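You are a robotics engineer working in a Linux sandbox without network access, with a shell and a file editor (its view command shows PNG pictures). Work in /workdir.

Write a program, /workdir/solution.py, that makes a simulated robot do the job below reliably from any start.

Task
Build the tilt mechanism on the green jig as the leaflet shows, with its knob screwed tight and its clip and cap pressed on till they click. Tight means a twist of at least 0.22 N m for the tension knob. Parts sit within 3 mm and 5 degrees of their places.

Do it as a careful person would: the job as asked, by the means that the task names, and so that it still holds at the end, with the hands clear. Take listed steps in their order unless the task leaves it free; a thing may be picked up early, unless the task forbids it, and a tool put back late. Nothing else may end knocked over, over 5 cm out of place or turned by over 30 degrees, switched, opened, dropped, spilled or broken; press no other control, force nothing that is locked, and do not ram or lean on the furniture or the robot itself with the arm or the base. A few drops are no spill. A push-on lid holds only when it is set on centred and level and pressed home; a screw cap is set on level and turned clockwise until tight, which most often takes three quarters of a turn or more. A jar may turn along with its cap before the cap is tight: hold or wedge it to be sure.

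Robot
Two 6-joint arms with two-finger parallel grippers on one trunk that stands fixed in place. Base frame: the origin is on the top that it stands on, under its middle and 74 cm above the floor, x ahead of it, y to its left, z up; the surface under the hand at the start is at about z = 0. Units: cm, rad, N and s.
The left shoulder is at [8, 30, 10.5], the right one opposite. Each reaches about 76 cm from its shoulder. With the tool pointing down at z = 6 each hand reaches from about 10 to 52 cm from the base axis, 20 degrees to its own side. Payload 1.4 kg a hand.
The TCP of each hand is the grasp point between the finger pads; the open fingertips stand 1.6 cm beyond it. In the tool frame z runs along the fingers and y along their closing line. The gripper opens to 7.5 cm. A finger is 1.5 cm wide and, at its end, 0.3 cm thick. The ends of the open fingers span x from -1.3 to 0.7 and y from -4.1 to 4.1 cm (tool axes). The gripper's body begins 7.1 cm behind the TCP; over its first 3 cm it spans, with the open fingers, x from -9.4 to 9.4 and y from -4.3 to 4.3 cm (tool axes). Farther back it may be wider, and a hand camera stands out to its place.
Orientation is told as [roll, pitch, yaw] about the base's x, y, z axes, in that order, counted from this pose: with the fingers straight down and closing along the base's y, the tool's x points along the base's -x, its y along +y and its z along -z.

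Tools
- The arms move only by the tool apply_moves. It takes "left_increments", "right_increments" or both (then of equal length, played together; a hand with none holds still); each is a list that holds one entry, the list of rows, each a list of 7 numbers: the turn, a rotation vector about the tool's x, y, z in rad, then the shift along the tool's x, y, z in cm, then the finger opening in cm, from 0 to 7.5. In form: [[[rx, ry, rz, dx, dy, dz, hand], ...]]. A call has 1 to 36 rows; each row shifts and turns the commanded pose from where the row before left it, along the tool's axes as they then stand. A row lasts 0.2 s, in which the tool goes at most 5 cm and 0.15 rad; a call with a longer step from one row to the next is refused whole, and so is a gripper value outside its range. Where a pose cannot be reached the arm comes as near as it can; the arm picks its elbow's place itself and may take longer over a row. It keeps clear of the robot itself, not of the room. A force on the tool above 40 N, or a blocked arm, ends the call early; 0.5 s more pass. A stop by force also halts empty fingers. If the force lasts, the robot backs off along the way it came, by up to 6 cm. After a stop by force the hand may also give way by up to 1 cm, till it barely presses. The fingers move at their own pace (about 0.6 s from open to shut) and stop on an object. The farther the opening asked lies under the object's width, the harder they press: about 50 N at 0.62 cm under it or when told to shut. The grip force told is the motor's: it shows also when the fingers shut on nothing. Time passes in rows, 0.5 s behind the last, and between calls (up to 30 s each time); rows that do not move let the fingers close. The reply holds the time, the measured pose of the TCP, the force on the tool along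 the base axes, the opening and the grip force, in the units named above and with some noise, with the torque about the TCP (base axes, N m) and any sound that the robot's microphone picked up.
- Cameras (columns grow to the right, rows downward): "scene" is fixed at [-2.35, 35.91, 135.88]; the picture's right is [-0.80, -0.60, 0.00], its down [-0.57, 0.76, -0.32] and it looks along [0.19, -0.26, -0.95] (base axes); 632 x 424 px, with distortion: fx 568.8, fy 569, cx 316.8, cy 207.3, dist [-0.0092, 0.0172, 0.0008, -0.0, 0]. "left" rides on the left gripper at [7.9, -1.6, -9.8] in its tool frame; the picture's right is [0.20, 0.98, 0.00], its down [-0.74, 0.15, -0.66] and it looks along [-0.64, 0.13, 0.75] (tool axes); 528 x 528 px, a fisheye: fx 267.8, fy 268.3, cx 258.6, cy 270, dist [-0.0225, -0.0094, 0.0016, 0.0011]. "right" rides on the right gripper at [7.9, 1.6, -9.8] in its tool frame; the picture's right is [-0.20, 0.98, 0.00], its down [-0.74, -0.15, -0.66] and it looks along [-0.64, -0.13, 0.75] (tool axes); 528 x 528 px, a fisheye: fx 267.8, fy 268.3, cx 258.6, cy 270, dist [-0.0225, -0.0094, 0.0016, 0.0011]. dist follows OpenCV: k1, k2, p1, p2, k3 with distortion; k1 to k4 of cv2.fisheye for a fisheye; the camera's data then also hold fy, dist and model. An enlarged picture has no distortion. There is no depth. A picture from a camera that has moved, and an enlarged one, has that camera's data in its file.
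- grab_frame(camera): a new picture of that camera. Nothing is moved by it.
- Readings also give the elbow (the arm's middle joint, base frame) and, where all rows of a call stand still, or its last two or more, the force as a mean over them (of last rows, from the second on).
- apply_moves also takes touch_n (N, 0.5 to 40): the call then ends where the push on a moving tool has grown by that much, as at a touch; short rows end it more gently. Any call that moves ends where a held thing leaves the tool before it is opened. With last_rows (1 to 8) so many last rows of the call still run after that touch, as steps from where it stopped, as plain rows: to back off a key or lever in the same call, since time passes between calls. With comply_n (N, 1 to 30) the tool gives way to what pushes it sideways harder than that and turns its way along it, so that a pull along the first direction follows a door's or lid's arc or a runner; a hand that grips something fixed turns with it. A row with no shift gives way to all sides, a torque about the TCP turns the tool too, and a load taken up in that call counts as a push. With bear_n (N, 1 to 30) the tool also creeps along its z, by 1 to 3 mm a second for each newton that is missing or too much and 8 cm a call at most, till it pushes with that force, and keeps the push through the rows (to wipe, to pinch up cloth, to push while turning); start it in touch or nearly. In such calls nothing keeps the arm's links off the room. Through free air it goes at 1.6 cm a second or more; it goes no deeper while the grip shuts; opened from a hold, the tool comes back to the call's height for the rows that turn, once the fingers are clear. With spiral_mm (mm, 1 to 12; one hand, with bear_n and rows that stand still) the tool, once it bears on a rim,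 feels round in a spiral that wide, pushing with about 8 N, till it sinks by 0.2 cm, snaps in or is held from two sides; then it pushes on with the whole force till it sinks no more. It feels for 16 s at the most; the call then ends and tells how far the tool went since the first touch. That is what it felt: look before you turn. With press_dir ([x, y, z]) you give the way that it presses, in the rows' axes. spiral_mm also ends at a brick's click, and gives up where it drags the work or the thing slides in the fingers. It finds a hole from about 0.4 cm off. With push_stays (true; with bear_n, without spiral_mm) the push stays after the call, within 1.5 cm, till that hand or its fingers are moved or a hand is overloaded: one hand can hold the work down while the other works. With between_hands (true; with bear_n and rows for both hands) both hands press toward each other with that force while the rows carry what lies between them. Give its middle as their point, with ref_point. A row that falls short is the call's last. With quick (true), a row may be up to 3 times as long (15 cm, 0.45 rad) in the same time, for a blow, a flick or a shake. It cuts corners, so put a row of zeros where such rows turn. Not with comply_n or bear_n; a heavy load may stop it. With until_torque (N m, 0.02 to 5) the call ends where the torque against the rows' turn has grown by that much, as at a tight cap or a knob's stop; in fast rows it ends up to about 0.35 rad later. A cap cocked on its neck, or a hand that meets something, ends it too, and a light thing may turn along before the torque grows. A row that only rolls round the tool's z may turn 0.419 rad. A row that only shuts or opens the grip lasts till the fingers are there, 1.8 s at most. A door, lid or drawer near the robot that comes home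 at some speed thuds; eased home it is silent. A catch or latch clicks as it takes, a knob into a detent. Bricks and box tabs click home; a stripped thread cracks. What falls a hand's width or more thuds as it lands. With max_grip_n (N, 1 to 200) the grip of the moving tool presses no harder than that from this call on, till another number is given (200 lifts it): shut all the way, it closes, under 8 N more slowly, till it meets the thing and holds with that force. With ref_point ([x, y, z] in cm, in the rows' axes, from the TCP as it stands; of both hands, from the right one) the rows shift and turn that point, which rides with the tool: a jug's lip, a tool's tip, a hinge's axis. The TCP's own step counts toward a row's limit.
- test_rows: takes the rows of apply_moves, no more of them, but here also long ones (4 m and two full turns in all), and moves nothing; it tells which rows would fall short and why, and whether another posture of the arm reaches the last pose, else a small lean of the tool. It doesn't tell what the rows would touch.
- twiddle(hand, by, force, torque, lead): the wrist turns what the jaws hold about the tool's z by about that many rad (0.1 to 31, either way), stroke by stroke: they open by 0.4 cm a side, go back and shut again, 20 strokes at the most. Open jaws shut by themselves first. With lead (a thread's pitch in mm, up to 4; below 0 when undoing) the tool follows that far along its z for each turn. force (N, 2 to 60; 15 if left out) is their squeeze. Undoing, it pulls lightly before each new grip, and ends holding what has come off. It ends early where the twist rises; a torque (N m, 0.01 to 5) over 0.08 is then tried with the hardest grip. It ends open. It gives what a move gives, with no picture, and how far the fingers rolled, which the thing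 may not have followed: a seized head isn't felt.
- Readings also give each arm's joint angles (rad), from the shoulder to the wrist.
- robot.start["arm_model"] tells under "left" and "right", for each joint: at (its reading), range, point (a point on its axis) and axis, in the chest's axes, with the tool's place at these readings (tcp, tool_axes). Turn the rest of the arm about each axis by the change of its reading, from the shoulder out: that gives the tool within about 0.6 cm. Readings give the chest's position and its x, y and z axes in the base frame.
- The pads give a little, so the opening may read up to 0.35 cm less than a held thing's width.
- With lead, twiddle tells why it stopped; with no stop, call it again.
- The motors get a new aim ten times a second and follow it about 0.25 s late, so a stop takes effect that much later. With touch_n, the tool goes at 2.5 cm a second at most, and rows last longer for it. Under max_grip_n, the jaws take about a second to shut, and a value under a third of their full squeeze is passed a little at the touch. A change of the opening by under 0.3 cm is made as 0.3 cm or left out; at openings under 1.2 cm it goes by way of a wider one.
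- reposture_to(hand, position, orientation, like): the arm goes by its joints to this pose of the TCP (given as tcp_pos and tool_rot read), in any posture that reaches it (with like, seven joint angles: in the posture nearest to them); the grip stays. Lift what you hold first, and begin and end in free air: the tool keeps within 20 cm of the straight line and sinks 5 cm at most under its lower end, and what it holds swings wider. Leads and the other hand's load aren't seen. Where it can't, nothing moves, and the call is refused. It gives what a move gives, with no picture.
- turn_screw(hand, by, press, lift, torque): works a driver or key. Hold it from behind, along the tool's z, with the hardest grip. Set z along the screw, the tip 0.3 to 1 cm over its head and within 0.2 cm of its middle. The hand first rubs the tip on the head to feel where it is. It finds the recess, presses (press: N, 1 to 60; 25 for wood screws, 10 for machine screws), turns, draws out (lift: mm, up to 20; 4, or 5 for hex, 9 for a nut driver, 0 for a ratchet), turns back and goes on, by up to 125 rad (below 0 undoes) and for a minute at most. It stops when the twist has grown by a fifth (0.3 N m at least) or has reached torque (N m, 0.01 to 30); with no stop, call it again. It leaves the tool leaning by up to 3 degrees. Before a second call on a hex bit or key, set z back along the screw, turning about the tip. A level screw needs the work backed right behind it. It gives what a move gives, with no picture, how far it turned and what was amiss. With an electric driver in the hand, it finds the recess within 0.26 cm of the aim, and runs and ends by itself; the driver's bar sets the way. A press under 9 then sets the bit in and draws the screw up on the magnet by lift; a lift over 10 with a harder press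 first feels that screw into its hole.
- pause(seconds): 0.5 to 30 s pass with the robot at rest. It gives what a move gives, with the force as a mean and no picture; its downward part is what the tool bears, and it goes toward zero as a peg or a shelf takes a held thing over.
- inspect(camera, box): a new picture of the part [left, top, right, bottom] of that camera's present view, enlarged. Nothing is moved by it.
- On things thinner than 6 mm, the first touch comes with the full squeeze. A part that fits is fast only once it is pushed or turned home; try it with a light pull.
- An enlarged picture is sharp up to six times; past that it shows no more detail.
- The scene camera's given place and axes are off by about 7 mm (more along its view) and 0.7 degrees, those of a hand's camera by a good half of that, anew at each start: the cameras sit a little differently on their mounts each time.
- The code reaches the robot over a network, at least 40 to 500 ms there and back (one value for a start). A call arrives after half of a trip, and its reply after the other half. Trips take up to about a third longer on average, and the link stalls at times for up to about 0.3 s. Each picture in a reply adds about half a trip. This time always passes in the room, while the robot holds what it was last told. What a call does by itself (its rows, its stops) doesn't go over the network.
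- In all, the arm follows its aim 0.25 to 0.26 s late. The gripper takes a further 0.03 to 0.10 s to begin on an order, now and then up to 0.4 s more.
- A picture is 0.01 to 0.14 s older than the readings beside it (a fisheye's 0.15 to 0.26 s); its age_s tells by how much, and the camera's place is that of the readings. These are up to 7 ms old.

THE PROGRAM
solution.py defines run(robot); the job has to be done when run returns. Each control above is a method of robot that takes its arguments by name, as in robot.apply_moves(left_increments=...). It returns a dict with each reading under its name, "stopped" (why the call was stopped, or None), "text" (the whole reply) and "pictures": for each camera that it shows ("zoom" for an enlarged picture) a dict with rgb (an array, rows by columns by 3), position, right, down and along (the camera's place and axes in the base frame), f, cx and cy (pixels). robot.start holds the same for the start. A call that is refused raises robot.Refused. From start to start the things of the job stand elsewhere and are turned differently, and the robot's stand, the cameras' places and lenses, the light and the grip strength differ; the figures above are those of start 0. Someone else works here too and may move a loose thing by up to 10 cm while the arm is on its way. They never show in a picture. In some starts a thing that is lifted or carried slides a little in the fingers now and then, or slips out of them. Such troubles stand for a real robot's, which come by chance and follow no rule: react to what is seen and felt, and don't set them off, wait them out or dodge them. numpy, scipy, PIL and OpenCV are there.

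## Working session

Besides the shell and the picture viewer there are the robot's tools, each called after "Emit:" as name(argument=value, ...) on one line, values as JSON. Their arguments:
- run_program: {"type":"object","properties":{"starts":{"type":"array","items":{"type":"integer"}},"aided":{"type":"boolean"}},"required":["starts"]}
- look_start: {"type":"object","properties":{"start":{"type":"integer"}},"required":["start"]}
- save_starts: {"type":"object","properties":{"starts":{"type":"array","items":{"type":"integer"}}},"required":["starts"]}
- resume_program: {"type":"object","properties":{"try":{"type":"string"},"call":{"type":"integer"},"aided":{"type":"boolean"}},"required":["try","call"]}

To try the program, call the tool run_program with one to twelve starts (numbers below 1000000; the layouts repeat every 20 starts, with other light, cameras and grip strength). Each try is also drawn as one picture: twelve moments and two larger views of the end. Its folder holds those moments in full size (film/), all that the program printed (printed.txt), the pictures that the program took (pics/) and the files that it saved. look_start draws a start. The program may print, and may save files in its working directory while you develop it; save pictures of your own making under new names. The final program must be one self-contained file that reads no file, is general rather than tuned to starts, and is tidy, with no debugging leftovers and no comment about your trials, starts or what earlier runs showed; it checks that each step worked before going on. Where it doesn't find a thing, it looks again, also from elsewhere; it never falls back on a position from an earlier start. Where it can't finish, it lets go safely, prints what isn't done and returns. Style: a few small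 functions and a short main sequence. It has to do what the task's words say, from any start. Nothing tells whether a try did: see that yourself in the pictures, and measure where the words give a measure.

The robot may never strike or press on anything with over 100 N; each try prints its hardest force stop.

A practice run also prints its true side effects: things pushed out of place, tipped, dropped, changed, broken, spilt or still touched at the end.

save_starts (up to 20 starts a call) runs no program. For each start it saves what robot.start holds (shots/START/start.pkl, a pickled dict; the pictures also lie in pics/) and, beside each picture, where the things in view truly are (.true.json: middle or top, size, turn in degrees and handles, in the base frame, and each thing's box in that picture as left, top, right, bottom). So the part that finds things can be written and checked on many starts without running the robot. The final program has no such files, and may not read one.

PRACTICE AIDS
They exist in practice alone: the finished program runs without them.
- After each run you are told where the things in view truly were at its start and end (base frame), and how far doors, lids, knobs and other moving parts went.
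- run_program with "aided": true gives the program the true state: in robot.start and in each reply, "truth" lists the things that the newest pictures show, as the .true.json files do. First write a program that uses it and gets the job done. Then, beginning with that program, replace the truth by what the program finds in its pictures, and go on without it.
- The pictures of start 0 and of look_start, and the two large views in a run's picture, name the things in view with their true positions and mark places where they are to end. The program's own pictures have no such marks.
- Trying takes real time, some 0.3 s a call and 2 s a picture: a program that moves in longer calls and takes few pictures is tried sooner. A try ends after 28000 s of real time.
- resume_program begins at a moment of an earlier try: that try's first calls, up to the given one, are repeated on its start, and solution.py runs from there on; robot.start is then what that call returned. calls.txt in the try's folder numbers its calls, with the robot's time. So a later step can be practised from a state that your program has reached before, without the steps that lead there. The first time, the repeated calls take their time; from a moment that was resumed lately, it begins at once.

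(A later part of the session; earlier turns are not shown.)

View /workdir/pics/a.png

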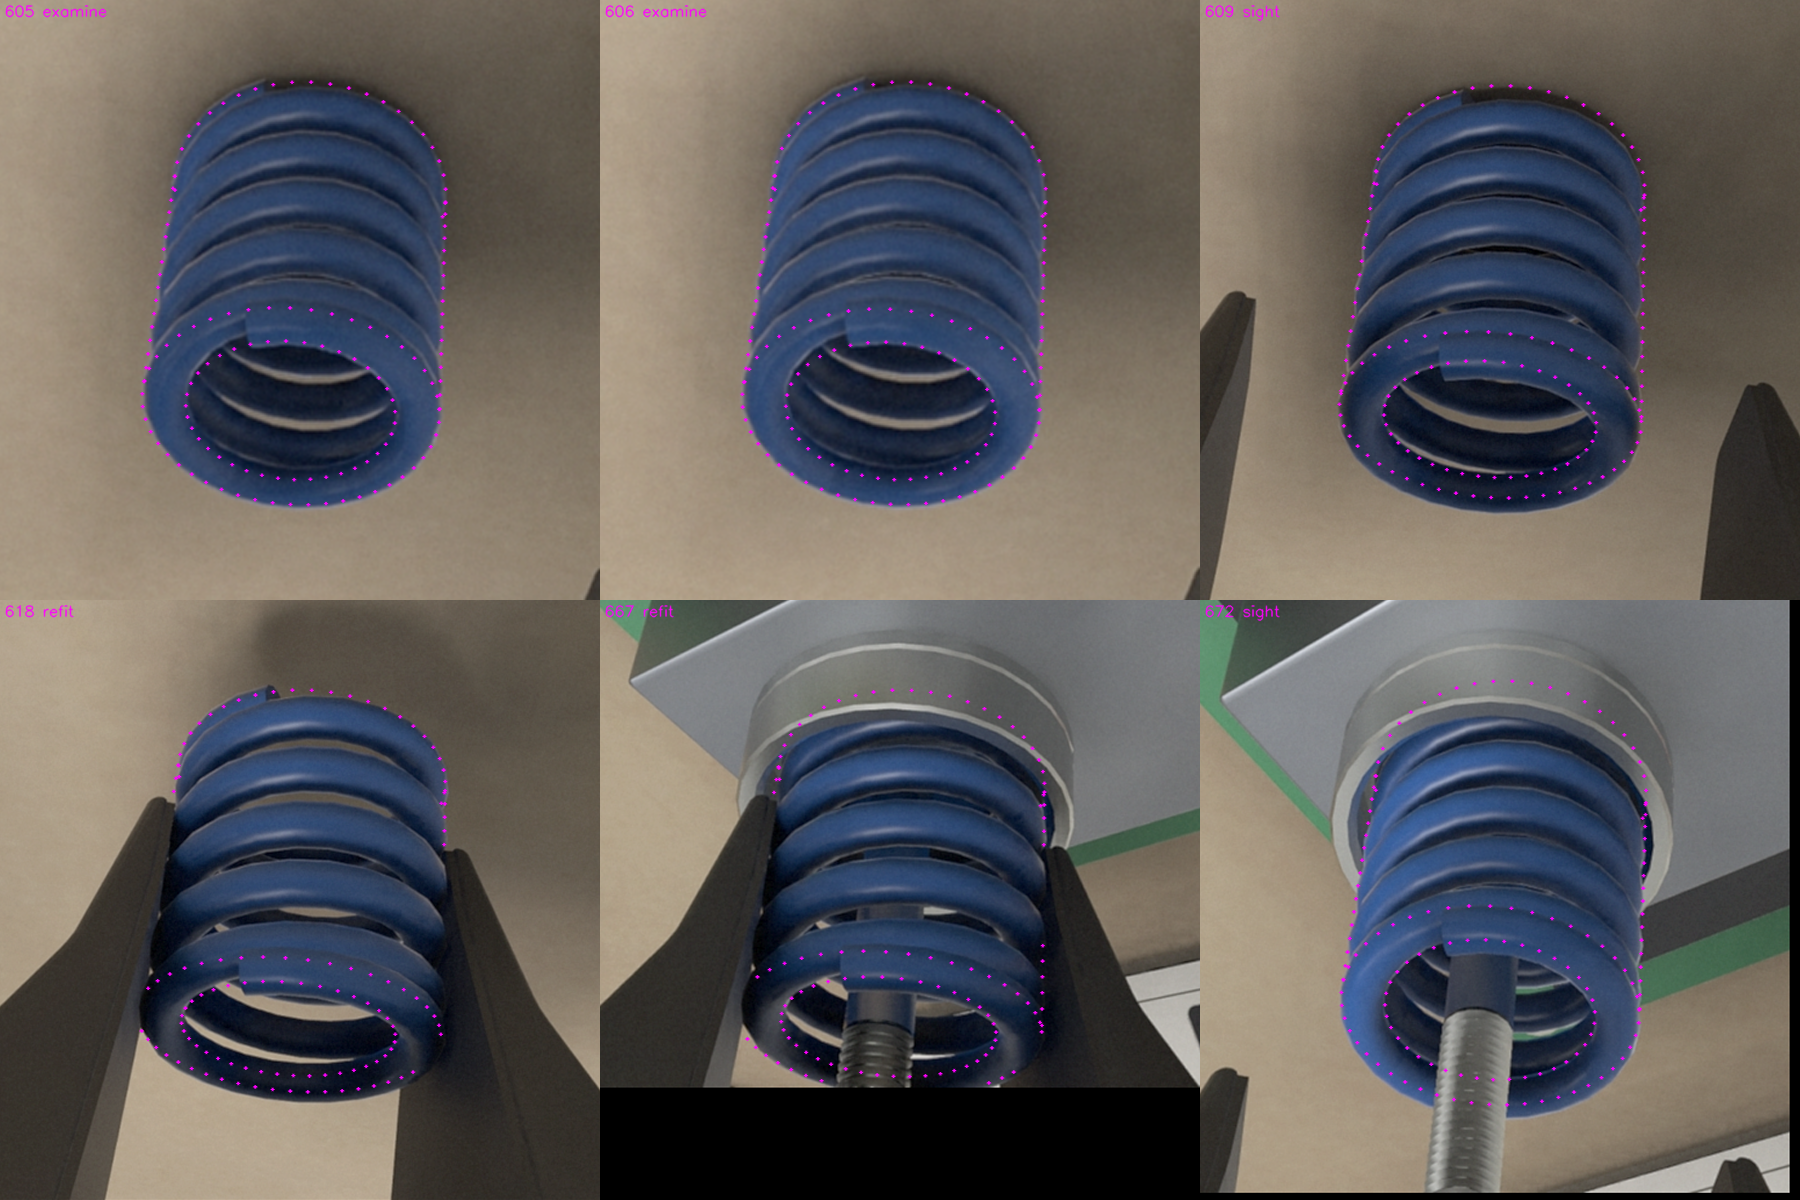

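```bash
cd /workdir; awk '$1>=406' runs/020_start110/notes.txt | grep -E "refit|held|FED|CONFIRM|sight|grip" | cut -c1-150
```

```text
 406 sight rocker housing 0.91 [0.06 -0.54 0.37 0.25 0.31 0.11] 2.59
 406 CONFIRM rocker housing 0.91 [0.06 -0.54 0.37 0.25 0.31 0.11] TRUE [0.10 0.00 5.40] yaw -90.0 tilt 0
 416 sight pivot pin 0.84 [0.00 0.01 0.05 -0.02 0.06 -0.00] 2.59
 419 grip 1.67 58.10 [1.10 1.30 1.30] [-0.92 -0.00 1.54]
 422    refit 0.84 96.48 [-0.06 0.28 -0.53 -0.03 0.00 -0.02] slid 0.91 105.93 [-0.08 -0.27 -0.68 -0.00 0.01 -0.09] 
 422 CHECKPOINT pivot pin held
 427    refit 0.73 147.01 [-0.02 -0.25 -0.14 0.02 -0.01 -0.00] slid 0.77 160.97 [-0.03 -0.95 -0.23 -0.01 -0.01 0.03] 
 438    refit 0.77 164.97 [-0.00 -0.63 -0.00 -0.00 -0.00 -0.00] slid 0.77 165.99 [-0.00 -0.67 -0.00 -0.02 -0.00 0.01] 
 475    refit 0.80 85.99 [0.00 0.79 0.02 -0.02 0.01 0.02] slid 0.87 93.78 [0.03 1.96 0.20 -0.03 0.00 0.06] 
 475 FED pivot pin 0.13 False [-0.86 1.04 0.16 -0.13 0.04 0.03] TRUE [-0.10 -0.50 4.00] yaw -90.0 tilt 91
 480 sight pivot pin 0.76 [-0.00 0.01 0.02 -0.28 0.18 0.01] 4.03
 480 CONFIRM pivot pin 0.76 [-0.00 0.01 0.02 -0.28 0.18 0.01] TRUE [-0.10 -0.50 3.90] yaw -90.0 tilt 90
 489 sight pin clip 0.60 [-0.06 0.02 -1.04 0.02 -0.08 0.04] 1.04
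 494 grip 2.33 57.20 [-2.40 -1.30 -0.50] [2.95 0.00 5.23]
 497    refit 0.43 55.14 [0.15 -0.04 -0.19 0.04 0.02 0.02] slid 0.70 91.00 [0.07 -0.78 0.66 0.03 0.06 0.09] TAKEN
 497 CHECKPOINT pin clip held
 502    refit 0.78 186.66 [-0.02 0.44 0.31 0.04 0.01 -0.04] slid 0.80 192.75 [-0.05 0.37 0.43 0.06 0.01 -0.10] 
 509    refit 0.83 197.11 [0.01 0.10 0.14 0.02 0.00 -0.03] slid 0.81 194.73 [0.04 0.15 0.32 0.05 0.01 -0.09] 
 515    refit 0.81 196.28 [0.04 0.04 0.02 0.01 -0.00 -0.02] slid 0.80 192.99 [0.07 -0.05 0.13 0.02 0.00 -0.05] 
 534    refit 0.71 22.00 [-0.05 0.12 0.15 -0.02 -0.00 -0.01] slid 0.93 28.00 [-0.17 3.02 0.57 0.08 -0.01 0.02] TAKEN
 534 FED pin clip -0.00 True [0.14 2.26 1.00 -0.03 -0.00 -0.00] TRUE [3.80 -0.60 4.10] yaw -88.0 tilt 1
 539 sight pin clip 0.90 [-0.07 -0.07 1.94 0.00 0.19 0.10] 1.31
 539 CONFIRM pin clip 0.90 [-0.07 -0.07 1.94 0.00 0.19 0.10] TRUE [3.80 -0.60 4.10] yaw -88.0 tilt 0
 553 sight spring cup 0.92 [0.05 0.04 0.00 0.01 -0.02 -0.02] -0.01
 558 grip 4.09 57.50 [1.40 1.00 1.40] [0.39 -0.00 1.89]
 561    refit 0.83 142.89 [-0.03 -0.03 0.05 -0.07 -0.01 0.00] slid 0.83 142.76 [-0.02 -0.06 0.05 -0.08 -0.01 0.01] 
 561 CHECKPOINT spring cup held
 566    refit 0.77 268.68 [-0.08 -0.14 0.15 0.01 -0.00 0.02] slid 0.77 267.75 [-0.09 -0.16 0.17 0.01 -0.00 0.03] 
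 571    refit 0.77 268.01 [-0.02 -0.06 0.03 -0.00 0.00 0.00] slid 0.78 271.01 [-0.02 -0.07 0.04 -0.00 0.00 0.00] 
 593    refit 0.73 221.74 [0.04 0.88 -0.08 -0.01 -0.00 0.01] slid 0.74 222.83 [0.05 0.90 -0.11 -0.01 -0.00 0.02] 
 593 FED spring cup 0.03 False [0.02 -0.16 -0.08 0.06 0.06 0.03] TRUE [0.00 -6.20 6.00] yaw -41.0 tilt 0
 598 sight spring cup 0.85 [0.07 -0.06 -0.00 0.19 -0.08 0.11] 5.43
 598 CONFIRM spring cup 0.85 [0.07 -0.06 -0.00 0.19 -0.08 0.11] TRUE [0.00 -6.20 6.00] yaw -41.0 tilt 0
 609 sight tension spring 0.64 [-0.20 0.02 0.00 0.03 0.09 -0.21] -0.25
 615 grip 3.29 57.80 [-0.90 3.20 0.50] [0.62 0.01 2.86]
 618    refit 0.55 61.33 [-0.01 0.05 0.02 0.05 0.02 -0.01] slid 0.59 71.89 [0.03 -2.21 -0.04 0.08 -0.00 -0.22] 
 618 CHECKPOINT tension spring held
 623    refit 0.59 125.01 [-0.06 -0.70 0.09 -0.01 -0.00 -0.03] slid 0.66 141.60 [-0.09 -1.70 0.12 0.00 -0.01 -0.09] 
 628    refit 0.67 140.36 [0.00 -0.45 0.00 0.00 -0.00 -0.03] slid 0.67 145.30 [-0.05 -0.75 0.07 0.02 -0.01 -0.07] 
 638    refit 0.63 144.84 [-0.09 -0.40 0.12 0.01 -0.00 -0.05] slid 0.60 144.35 [-0.12 -0.49 0.16 0.03 -0.01 -0.08] 
 645    refit 0.59 138.80 [-0.01 -0.23 0.01 -0.00 -0.00 -0.01] slid 0.63 140.69 [0.76 1.66 -1.12 -0.08 0.01 0.38] 
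 667    refit 0.50 78.66 [0.02 0.13 -0.02 -0.01 0.01 0.00] slid 0.55 107.84 [0.33 -0.57 -0.42 0.53 0.02 -0.16] TAKEN
 667 FED tension spring 0.03 False [-1.67 -0.98 0.17 -0.31 0.48 0.03] TRUE [0.00 -6.10 7.70] yaw 164.0 tilt 1
 672 sight tension spring 0.72 [-0.03 0.03 0.00 0.25 0.23 -0.04] 5.20
 672 CONFIRM tension spring 0.72 [-0.03 0.03 0.00 0.25 0.23 -0.04] TRUE [0.00 -6.10 7.70] yaw 164.0 tilt 0
 681 sight thrust disc 0.90 [-0.21 -0.08 -0.00 -0.03 0.12 0.03] 0.15
 689 grip 3.66 58.00 [-1.90 2.20 -0.40] [0.23 -0.00 1.82]
 692    refit 0.38 28.69 [0.03 1.19 -0.05 0.01 0.00 0.02] slid 0.89 67.68 [0.01 -0.52 -0.01 0.10 0.02 -0.02] TAKEN
 692 CHECKPOINT thrust disc held
 697    refit 0.87 128.98 [-0.07 0.13 0.09 0.01 0.00 0.01] slid 0.87 126.98 [-0.14 0.16 0.20 0.00 0.01 0.01] 
 703    refit 0.87 128.91 [-0.02 0.10 0.03 -0.01 0.00 0.01] slid 0.88 128.06 [-0.05 0.06 0.07 -0.01 0.01 0.02] 
 715    refit 0.88 110.74 [-0.04 -0.04 0.06 -0.00 -0.00 0.00] slid 0.87 109.83 [-0.07 -0.07 0.10 -0.01 -0.00 0.00] 
 715 FED thrust disc 0.05 False [-0.35 -0.53 -0.03 -0.00 0.01 0.05] TRUE [0.00 -6.30 10.10] yaw -156.0 tilt 0
 720 sight thrust disc 0.95 [-0.16 -0.22 -0.00 -0.00 -0.03 0.17] 9.41
 720 CONFIRM thrust disc 0.95 [-0.16 -0.22 -0.00 -0.00 -0.03 0.17] TRUE [0.00 -6.30 10.10] yaw -156.0 tilt 0
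 730 sight tension knob 0.71 [0.14 -0.52 -0.95 0.11 0.30 0.01] -0.11
 735 grip 4.84 57.90 [-6.60 -1.40 0.70] [0.49 0.00 2.13]
 738    refit 0.72 118.80 [-0.47 -0.11 0.43 -0.01 -0.03 -0.06] slid 0.78 129.49 [-0.56 -0.02 0.23 0.01 -0.03 -0.08] 
 738 CHECKPOINT tension knob held
 743    refit 0.78 253.55 [-0.10 0.18 -0.07 0.04 -0.00 -0.03] slid 0.79 256.60 [-0.17 0.20 -0.23 0.05 -0.00 -0.03] 
 748    refit 0.78 258.39 [-0.03 -0.00 -0.11 0.00 -0.00 -0.01] slid 0.79 260.27 [-0.08 -0.01 -0.29 0.00 -0.00 -0.00] 
 760    refit 0.74 231.76 [-0.08 2.13 -0.02 0.00 0.00 -0.00] slid 0.75 236.92 [-0.14 2.46 -0.27 0.03 0.01 -0.03] 
 760 FED tension knob 0.70 False [0.18 0.10 0.38 0.21 0.20 0.70] TRUE [0.00 -6.30 12.80] yaw 90.0 tilt 0
 889 sight tension knob 0.28 [-0.07 0.07 -0.19 -0.06 0.20 0.07] 10.55
 889 CONFIRM tension knob 0.28 [-0.07 0.07 -0.19 -0.06 0.20 0.07] TRUE [0.00 -6.30 12.10] yaw 61.0 tilt 0
 900 sight knob cap 0.88 [-0.09 -0.11 -0.00 -0.05 -0.07 0.01] 0.19
 906 grip 3.04 57.90 [-0.90 0.90 0.00] [0.72 0.00 2.49]
 909    refit 0.89 94.92 [0.10 0.01 -0.19 0.00 0.02 0.05] slid 0.91 96.05 [0.07 -0.14 -0.13 -0.02 0.02 0.09] 
 909 CHECKPOINT knob cap held
 914    refit 0.89 188.19 [-0.05 0.01 0.10 -0.01 0.01 0.02] slid 0.90 188.20 [-0.09 -0.08 0.17 -0.03 0.01 0.04] 
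 923    refit 0.88 186.00 [-0.02 -0.06 0.04 -0.01 0.00 0.01] slid 0.89 189.00 [-0.05 -0.08 0.10 -0.01 0.01 0.01] 
 932    refit 0.93 163.34 [-0.06 1.05 0.13 0.01 0.00 -0.00] slid 0.92 161.35 [-0.10 1.14 0.20 0.02 0.01 -0.01] 
 932 FED knob cap 0.04 True [-0.51 -0.20 -0.05 -0.02 0.06 0.04] TRUE [0.00 -6.30 13.70] yaw -78.0 tilt 0
 937 sight knob cap 0.47 [0.13 -0.17 -0.00 0.09 -0.16 0.07] 12.34
 937 CONFIRM knob cap 0.47 [0.13 -0.17 -0.00 0.09 -0.16 0.07] TRUE [0.00 -6.30 13.70] yaw -78.0 tilt 0
```

```bash
cd /workdir/src; wc -l *.py; cat mk.sh; cat a_geo.py b_vis.py
```

```text
   84 a_geo.py
  334 b_vis.py
  197 c_models.py
  184 d_arm.py
   98 e_find.py
  134 f_plan.py
  189 g_cell.py
  191 h_hand.py
  173 i_job.py
   99 y_dev.py
    2 z_all.py
   21 z_res.py
    4 z_survey.py
 1710 total
#!/bin/bash
cd /workdir/src; cat [a-x]_*.py y_dev.py "$@" > /workdir/solution.py; python3 -m pyflakes /workdir/solution.py 2>/dev/null; python3 -c "import sys; sys.path.insert(0,'/workdir'); import solution"
"""Builds the chair tilt mechanism on the green jig, with both arms and model-based vision.

Lengths are in cm, angles in rad. A pose is a 4 x 4 matrix. Once the jig is found, all poses
are told in its frame: the origin on the table under its middle, x away from the robot, z up.
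"""
import functools
import itertools

import cv2
import numpy as np
from scipy.optimize import least_squares
from scipy.spatial import ConvexHull
from scipy.spatial.transform import Rotation

inv = np.linalg.inv
norm = np.linalg.norm
X, Y, Z = np.eye(3)
DOWN = np.diag([-1.0, 1.0, -1.0])


class Trouble(Exception):
    """A step did not work out."""


# ---------------------------------------------------------------- poses

def rot(vector):
    return cv2.Rodrigues(np.asarray(vector, float))[0]


def rotvec(frames):
    return Rotation.from_matrix(frames[..., :3, :3]).as_rotvec()


def pose(place=(0, 0, 0), axes=np.eye(3)):
    result = np.eye(4)
    result[:3, :3], result[:3, 3] = axes, place
    return result


def flat(place=(0, 0, 0), yaw=0.0):
    return pose(place, rot(Z * yaw))


def carry(frame, points):
    return np.asarray(points, float) @ frame[:3, :3].T + frame[:3, 3]


def shifted(frames, shift):
    result = np.array(frames)
    result[..., :3, 3] += shift
    return result


def nudged(frame, step):
    """The pose turned by step[:3] about its own origin and shifted by step[3:], in the outer axes."""
    return pose(frame[:3, 3] + step[3:], rot(step[:3]) @ frame[:3, :3])


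def gap(start, goal):
    """The step that nudges start into goal."""
    turn = rotvec(goal[..., :3, :3] @ np.swapaxes(start[..., :3, :3], -1, -2))
    return np.concatenate([turn, goal[..., :3, 3] - start[..., :3, 3]], axis=-1)


def heading(frame):
    return np.arctan2(frame[1, 0] - frame[0, 1], frame[0, 0] + frame[1, 1])


def wrap(angle, period=2 * np.pi):
    return (angle + period / 2) % period - period / 2


def squared(columns):
    """The rotation nearest to these three axes."""
    left, _, right = np.linalg.svd(np.transpose(columns))
    return left @ right


def hand_pose(place, yaw=0.0, lean=0.0):
    """A tool pose whose fingers point down, leaning ahead about their closing line."""
    return pose(place, rot(Z * yaw) @ rot(-Y * lean) @ DOWN)


# ---------------------------------------------------------------- shapes

class Shape:
    """Edges to be matched in pictures, and convex solids that hide them."""

    def __init__(self):
        self.marks = np.zeros((0, 9))
        self.tubes, self.walls, self.solids, self.hulls, self.skin = [], [], [], [], np.zeros((0, 3))

    def line(self, start, end, tint=(0, 0, 0), pitch=0.3):
        """A straight edge. tint is the colour step from its right to its left, seen from above."""
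        self.marks = np.vstack([self.marks, line_marks(start, end, pitch, tint)])
        return self

    def loop(self, points, tint=(0, 0, 0), pitch=0.3):
        for start, end in zip(points, np.roll(points, -1, axis=0)):
            self.line(start, end, tint, pitch)
        return self

    def ring(self, middle, radius, axis=Z, tint=(0, 0, 0)):
        count = int(np.clip(radius * 32, 10, 48))
        spokes = circle(axis, count)
        marks = np.c_[middle + radius * spokes, np.cross(axis, spokes), np.tile(tint, (count, 1))]
        self.marks = np.vstack([self.marks, marks])
        return self

    def tube(self, start, end, radius, facing=np.zeros(3)):
        """A cylinder's side, or the quarter of it that faces this way; its outline depends on the eye."""
        self.tubes.append((start, end, radius, facing))
        return self

    def pillow(self, xs, ys, zs, radius):
        """A block with rounded edges."""
        ways = np.array(list(itertools.product((-1, 1), repeat=3)))
        corners = np.array(list(itertools.product(xs, ys, zs))) - radius * ways
        for first, second in itertools.combinations(range(8), 2):
            if (ways[first] != ways[second]).sum() == 1:
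                self.tube(corners[first], corners[second], radius, ways[first] + ways[second])
        return self.solid(corners + 0.7 * radius * ways)

    def slab(self, outline, low, high, tint, pitch=0.5):
        """A slab of which only the outline shows: the foot of each wall that faces the eye, else its top."""
        for start, end in zip(outline, np.roll(outline, -1, axis=0)):
            self.walls.append([line_marks((*start, z), (*end, z), pitch, tint) for z in (low, high)])
        return self

    def solid(self, points):
        hull = ConvexHull(points)
        self.solids.append(np.unique(hull.equations.round(6), axis=0))
        self.hulls.append(hull.points)
        sides = {tuple(sorted(pair)) for corners in hull.simplices for pair in itertools.combinations(corners, 2)}
        skin = np.vstack([hull.points] + [line_marks(*hull.points[list(side)], 1.0)[:, :3] for side in sorted(sides)])
        self.skin = np.vstack([self.skin, skin[np.unique(skin.round(), axis=0, return_index=True)[1]]])
        return self

    def block(self, xs, ys, zs):
        return self.solid(np.array(list(itertools.product(xs, ys, zs)), float))

    def prism(self, outline, low, high):
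        """An upright convex prism with all its edges."""
        bottom, top = (np.c_[outline, np.full(len(outline), z)] for z in (low, high))
        for start, end in zip(bottom, top):
            self.line(start, end)
        return self.loop(bottom).loop(top).solid(np.vstack([bottom, top]))

    def round(self, profile, axis=Z, middle=(0, 0, 0)):
        """A convex body of revolution; profile lists (radius, height) from one end to the other."""
        stations = [(radius, middle + axis * height) for radius, height in profile]
        for radius, place in stations:
            self.ring(place, radius, axis)
        for (radius, start), (next_radius, end) in zip(stations, stations[1:]):
            if abs(radius - next_radius) < 0.01:
                self.tube(start, end, radius)
        return self.solid(np.vstack([place + radius * circle(axis, 16) for radius, place in stations]))

    def edges(self, eye):
        """The marks, with the outlines of the round bodies as they are seen from eye."""
        marks = [self.marks]
        for foot, top in self.walls:
            marks.append(foot if np.cross(foot[0, 3:6], Z) @ (eye - foot[0, :3]) > 0 else top)
        for start, end, radius, facing in self.tubes:
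            axis = (end - start) / norm(end - start)
            toward = eye - start - axis * (axis @ (eye - start))
            share = min(radius / norm(toward), 0.99)
            toward /= norm(toward)
            for side in (-1, 1):
                out = radius * (share * toward + side * np.sqrt(1 - share ** 2) * np.cross(axis, toward))
                if out @ facing >= 0.66 * radius * norm(facing):
                    marks.append(line_marks(start + out, end + out, 0.2))
        return np.vstack(marks)

    def distance(self, points):
        """About how far these points lie outside the solids."""
        return np.min([(points @ faces[:, :3].T + faces[:, 3]).max(axis=-1) for faces in self.solids], axis=0)

    def hides(self, eye, points, margin):
        """Which points lie behind a solid that is grown by margin."""
        hidden = np.zeros(len(points), bool)
        for faces in self.solids:
            outside = points @ faces[:, :3].T + faces[:, 3] - margin
            rate = (eye - points) @ faces[:, :3].T
            rate[np.abs(rate) < 1e-9] = 1e-9
            cross = -outside / rate
            enter = np.where(rate < 0, cross, 0).max(axis=1, initial=0)
            leave = np.where(rate > 0, cross, 1).min(axis=1, initial=1)
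            hidden |= enter < leave
        return hidden


def circle(axis, count):
    first = np.cross(axis, Y if abs(axis[1]) < 0.9 else X)
    angles = (np.arange(count)[:, None] + 0.5) * 2 * np.pi / count
    return np.cos(angles) * first + np.sin(angles) * np.cross(axis, first)


def line_marks(start, end, pitch, tint=(0, 0, 0)):
    along = np.subtract(end, start, dtype=float)
    count = max(1, int(norm(along) / pitch))
    places = start + along * (np.arange(count)[:, None] + 0.5) / count
    return np.c_[places, np.tile(np.r_[along / norm(along), tint], (count, 1))]


def rectangle(x, y, half_x, half_y, z=None):
    corners = np.array([(1, -1), (1, 1), (-1, 1), (-1, -1)]) * (half_x, half_y) + (x, y)
    return corners if z is None else np.c_[corners, np.full(4, z)]


# ---------------------------------------------------------------- pictures

GAMMA = 1.6


class Picture:
    """One picture with its camera's pose, and the placed shapes that hide a part of it."""

    def __init__(self, data, camera, blockers=()):
        self.data, self.pose, self.blockers = data, camera, list(blockers)
        self.size = np.array(data["rgb"].shape[1::-1])
        self.light = cv2.GaussianBlur((data["rgb"].astype(np.float32) / 255) ** GAMMA, (0, 0), 0.8)
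        self.tone = np.log(255 * self.light ** (1 / GAMMA) + 16)

    def pixels(self, points):
        local = (np.reshape(points, (-1, 3)) - self.pose[:3, 3]) @ self.pose[:3, :3]
        return lens_pixels(self.data, local)

    def shows(self, pixels, border=3):
        inside = ((pixels > border) & (pixels < self.size - 1 - border)).all(axis=-1)
        if self.data.get("model") == "fisheye":
            inside &= norm(pixels - self.size / 2, axis=-1) < 0.535 * self.size[0] - border
        return inside

    def scale(self, point):
        """Pixels to the cm at this point."""
        ray = point - self.pose[:3, 3]
        depth = norm(ray) if self.data.get("model") == "fisheye" else ray @ self.pose[:3, 2]
        return self.data["f"] / max(depth, 1.0)

    def outline(self, shape, frame, blockers=()):
        """The shape's visible marks, their pixels and their normals in the picture."""
        eye = carry(inv(frame), self.pose[:3, 3])
        marks = shape.edges(eye)
        marks = marks[~shape.hides(eye, marks[:, :3], -0.045)]
        points = carry(frame, marks[:, :3])
        pixels = self.pixels(points)
        along = self.pixels(points + 0.02 * marks[:, 3:6] @ frame[:3, :3].T) - pixels
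        length = norm(along, axis=1)
        good = self.shows(pixels) & (length > 0.005 * self.scale(frame[:3, 3]))
        for other, place in self.blockers + list(blockers):
            back = inv(place)
            good &= ~other.hides(carry(back, self.pose[:3, 3]), carry(back, points), 0.03)
        normals = np.c_[along[:, 1], -along[:, 0]] / np.maximum(length, 1e-9)[:, None]
        return marks[good], pixels[good], normals[good]

    def find_edges(self, pixels, normals, tints, reach):
        """Offset and strength of the best edge within reach of each pixel, along its normal."""
        step = max(0.5, reach / 12)
        offsets = np.arange(-reach - 3 * step, reach + 3.01 * step, step)
        across = pixels[:, None] + offsets[None, :, None] * normals[:, None]
        along = np.c_[-normals[:, 1], normals[:, 0]][:, None]
        light = sum(sample(self.light, across + side * along) for side in (-2, 0, 2)) / 3
        tone = np.log(255 * light ** (1 / GAMMA) + 16)
        change, offsets = tone[:, 3:] - tone[:, :-3], (offsets[3:] + offsets[:-3]) / 2
        strength = np.where(tints.any(axis=1)[:, None], np.einsum("nsc,nc->ns", change, tints), norm(change, axis=2))
        slope = norm(light[:, 3:] - light[:, :-3], axis=2)
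        before, here, after = slope[:, :-2], slope[:, 1:-1], slope[:, 2:]
        peak = np.where((here > before) & (here >= after), np.maximum(strength[:, 1:-1], 0), 0)
        rows = np.arange(len(pixels))
        best = np.argmax(np.sqrt(peak) * np.exp(-(offsets[1:-1] / reach) ** 2), axis=1)
        before, here, after = before[rows, best], here[rows, best], after[rows, best]
        fine = np.clip(0.5 * (before - after) / np.minimum(before - 2 * here + after, -1e-6), -0.5, 0.5)
        return offsets[1:-1][best] + fine * step, peak[rows, best]


def shoot(robot, name, camera, point, radius, blockers=()):
    """A new picture of the camera that stands at this pose: the whole one, or enlarged around a point."""
    if point is None:
        return Picture(robot.grab_frame(camera=name)["pictures"][name], camera, blockers)
    lens, local = robot.start["pictures"][name], carry(inv(camera), [point])
    size = np.array(lens["rgb"].shape[1::-1])
    half = np.clip(lens["f"] * radius / norm(local), size.min() / 12, size.min() / 3)
    middle = np.clip(lens_pixels(lens, local)[0], half, size - half)
    box = np.r_[middle - half, middle + half].round().astype(int).tolist()
    return Picture(robot.inspect(camera=name, box=box)["pictures"]["zoom"], camera, blockers)


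def camera_pose(data):
    return pose(data["position"], squared([data["right"], data["down"], data["along"]]))


def lens_pixels(lens, local):
    """Pixels of points that are given in the camera's axes."""
    k = lens.get("dist", np.zeros(5))
    if lens.get("model") == "fisheye":
        radius = norm(local[:, :2], axis=1) + 1e-9
        angle = np.arctan2(radius, local[:, 2])
        stretch = angle * np.polyval([k[3], k[2], k[1], k[0], 1], np.minimum(angle, 1.3) ** 2) / radius
        plane = local[:, :2] * stretch[:, None]
    else:
        plane = local[:, :2] / np.maximum(local[:, 2:], 0.01)
        square = np.minimum((plane ** 2).sum(axis=1, keepdims=True), 1.0)
        plane = plane * (1 + k[0] * square + k[1] * square ** 2) + 2 * plane * (plane @ [[k[3]], [k[2]]]) \
            + square * [k[3], k[2]]
    return plane * [lens["f"], lens.get("fy", lens["f"])] + [lens["cx"], lens["cy"]]


def sample(image, pixels):
    return cv2.remap(image, pixels.astype(np.float32), None, cv2.INTER_LINEAR, borderMode=cv2.BORDER_REPLICATE)


# ---------------------------------------------------------------- fitting shapes to pictures

class Fit:
    """A fitted pose, the share of the visible marks that lie on edges, and the pose's covariance."""

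    def __init__(self, frame, share=0.0, count=0, covariance=np.eye(6)):
        self.pose, self.share, self.count, self.covariance = frame, share, count, covariance


def merit(fit):
    return fit.count * fit.share


def refine(shape, pictures, frame, spread, reaches, blockers=(), anchor=None):
    """Moves the shape's edges onto the pictures' edges; spread is the pose's uncertainty about anchor."""
    anchor = frame if anchor is None else anchor
    spread = np.asarray(spread, float)
    prior = np.diag(spread ** -2.0) if spread.ndim == 1 else inv(spread)
    for reach in reaches:
        matches = []
        for picture in pictures:
            marks, pixels, normals = picture.outline(shape, frame, blockers)
            if len(marks):
                window = max(2.0, reach * picture.scale(frame[:3, 3]))
                offsets, strength = picture.find_edges(pixels, normals, marks[:, 6:], window)
                weight = np.clip((strength - 0.015) / 0.06, 0, 1)
                matches.append((picture, marks[:, :3], pixels + offsets[:, None] * normals, normals, weight, window))
        if not matches:
            return Fit(frame)
        for _ in range(3):
            normal, pull, hits = prior.copy(), -prior @ gap(anchor, frame), []
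            for picture, points, targets, normals, weight, window in matches:
                def misses(step):
                    return ((picture.pixels(carry(nudged(frame, step), points)) - targets) * normals).sum(axis=1)
                miss = misses(np.zeros(6))
                slopes = np.array([(misses(step) - miss) / 1e-4 for step in 1e-4 * np.eye(6)]).T
                slack = max(0.6, 0.3 * window)
                trust = weight / (1 + (miss / slack) ** 2) ** 2 / (3 * slack) ** 2
                normal += slopes.T @ (slopes * trust[:, None])
                pull -= slopes.T @ (miss * trust)
                hits.append(weight * (np.abs(miss) < max(1.0, 0.025 * picture.scale(frame[:3, 3]))))
            frame = nudged(frame, np.linalg.solve(normal, pull))
    hits = np.concatenate(hits)
    return Fit(frame, hits.mean(), hits.sum(), inv(normal))


def slide(shape, picture, frames, reach, blockers=(), keep=3):
    """Slides each pose's outline over the picture by up to reach; the best matches, best first."""
    place = frames[0][:3, 3]
    shrink = min(1.0, max(12.0, 25.0 / reach) / picture.scale(place))
    tone = cv2.resize(picture.tone, None, fx=shrink, fy=shrink, interpolation=cv2.INTER_AREA)
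    span = int(reach * picture.scale(place) * shrink) + 1
    maps = np.pad(edge_maps(tone), ((0, 0), (span + 1,) * 2, (span + 1,) * 2))
    found = []
    for frame in frames:
        marks, pixels, normals = picture.outline(shape, frame, blockers)
        if len(marks) < 10:
            continue
        votes = np.zeros((2 * span + 1,) * 2, np.float32)
        cells = np.round((pixels + 0.5) * shrink + 0.5).astype(int)
        for (column, row), way in zip(cells, way_index(normals)):
            votes += maps[way, row:row + 2 * span + 1, column:column + 2 * span + 1]
        row, column = np.unravel_index(np.argmax(votes), votes.shape)
        shift = np.array([column - span, row - span]) / shrink
        found.append((votes.max() / len(marks), dragged(picture, frame, carry(frame, marks[:, :3].mean(axis=0)), shift)))
    return [frame for _, frame in sorted(found, key=lambda item: -item[0])[:keep]]


def dragged(picture, frame, point, shift):
    """The pose moved across the line of sight so that point shifts by these pixels."""
    ray = point - picture.pose[:3, 3]
    goal, move = picture.pixels(point)[0] + shift, np.zeros(3)
    for _ in range(3):
        here = picture.pixels(point + move)[0]
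        slopes = (picture.pixels(point + move + 0.01 * np.eye(3)) - here).T / 0.01
        move += np.linalg.solve(np.vstack([slopes, ray]), np.r_[goal - here, 0])
    return shifted(frame, move)


def edge_maps(tone):
    """For each of eight directions, how clearly an edge runs across it, from 0 to 1."""
    across, down = (cv2.Sobel(tone, cv2.CV_32F, *order) / 8 for order in ((1, 0), (0, 1)))
    total = np.sqrt((across ** 2 + down ** 2).sum(axis=2)) + 1e-6
    maps = []
    for angle in np.arange(8) * np.pi / 8:
        part = norm(across * np.cos(angle) + down * np.sin(angle), axis=2)
        maps.append(part / (part + 0.05) * (part / total) ** 6)
    return np.array([cv2.GaussianBlur(one, (0, 0), 0.6) for one in maps], np.float32)


def way_index(normals):
    return np.round(np.arctan2(normals[:, 1], normals[:, 0]) * 8 / np.pi).astype(int) % 8


def locate(shape, pictures, guess, spread, reach, turns=(0.0,), blockers=()):
    """Searches the first picture within reach of the guess, then fits the shape to all pictures."""
    ray = guess[:3, 3] - pictures[0].pose[:3, 3]
    depth = 0.6 * reach * ray / norm(ray)
    starts = [shifted(guess, way * depth) @ flat(yaw=turn) for way in (0, -1, 1) for turn in turns]
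    starts = [guess] + slide(shape, pictures[0], starts, reach, blockers)
    reaches = [max(0.05, min(reach / 4, 1.0) * 0.65 ** step) for step in range(7)]
    return max((refine(shape, pictures, start, spread, reaches, blockers, guess) for start in starts),
               key=merit)
```

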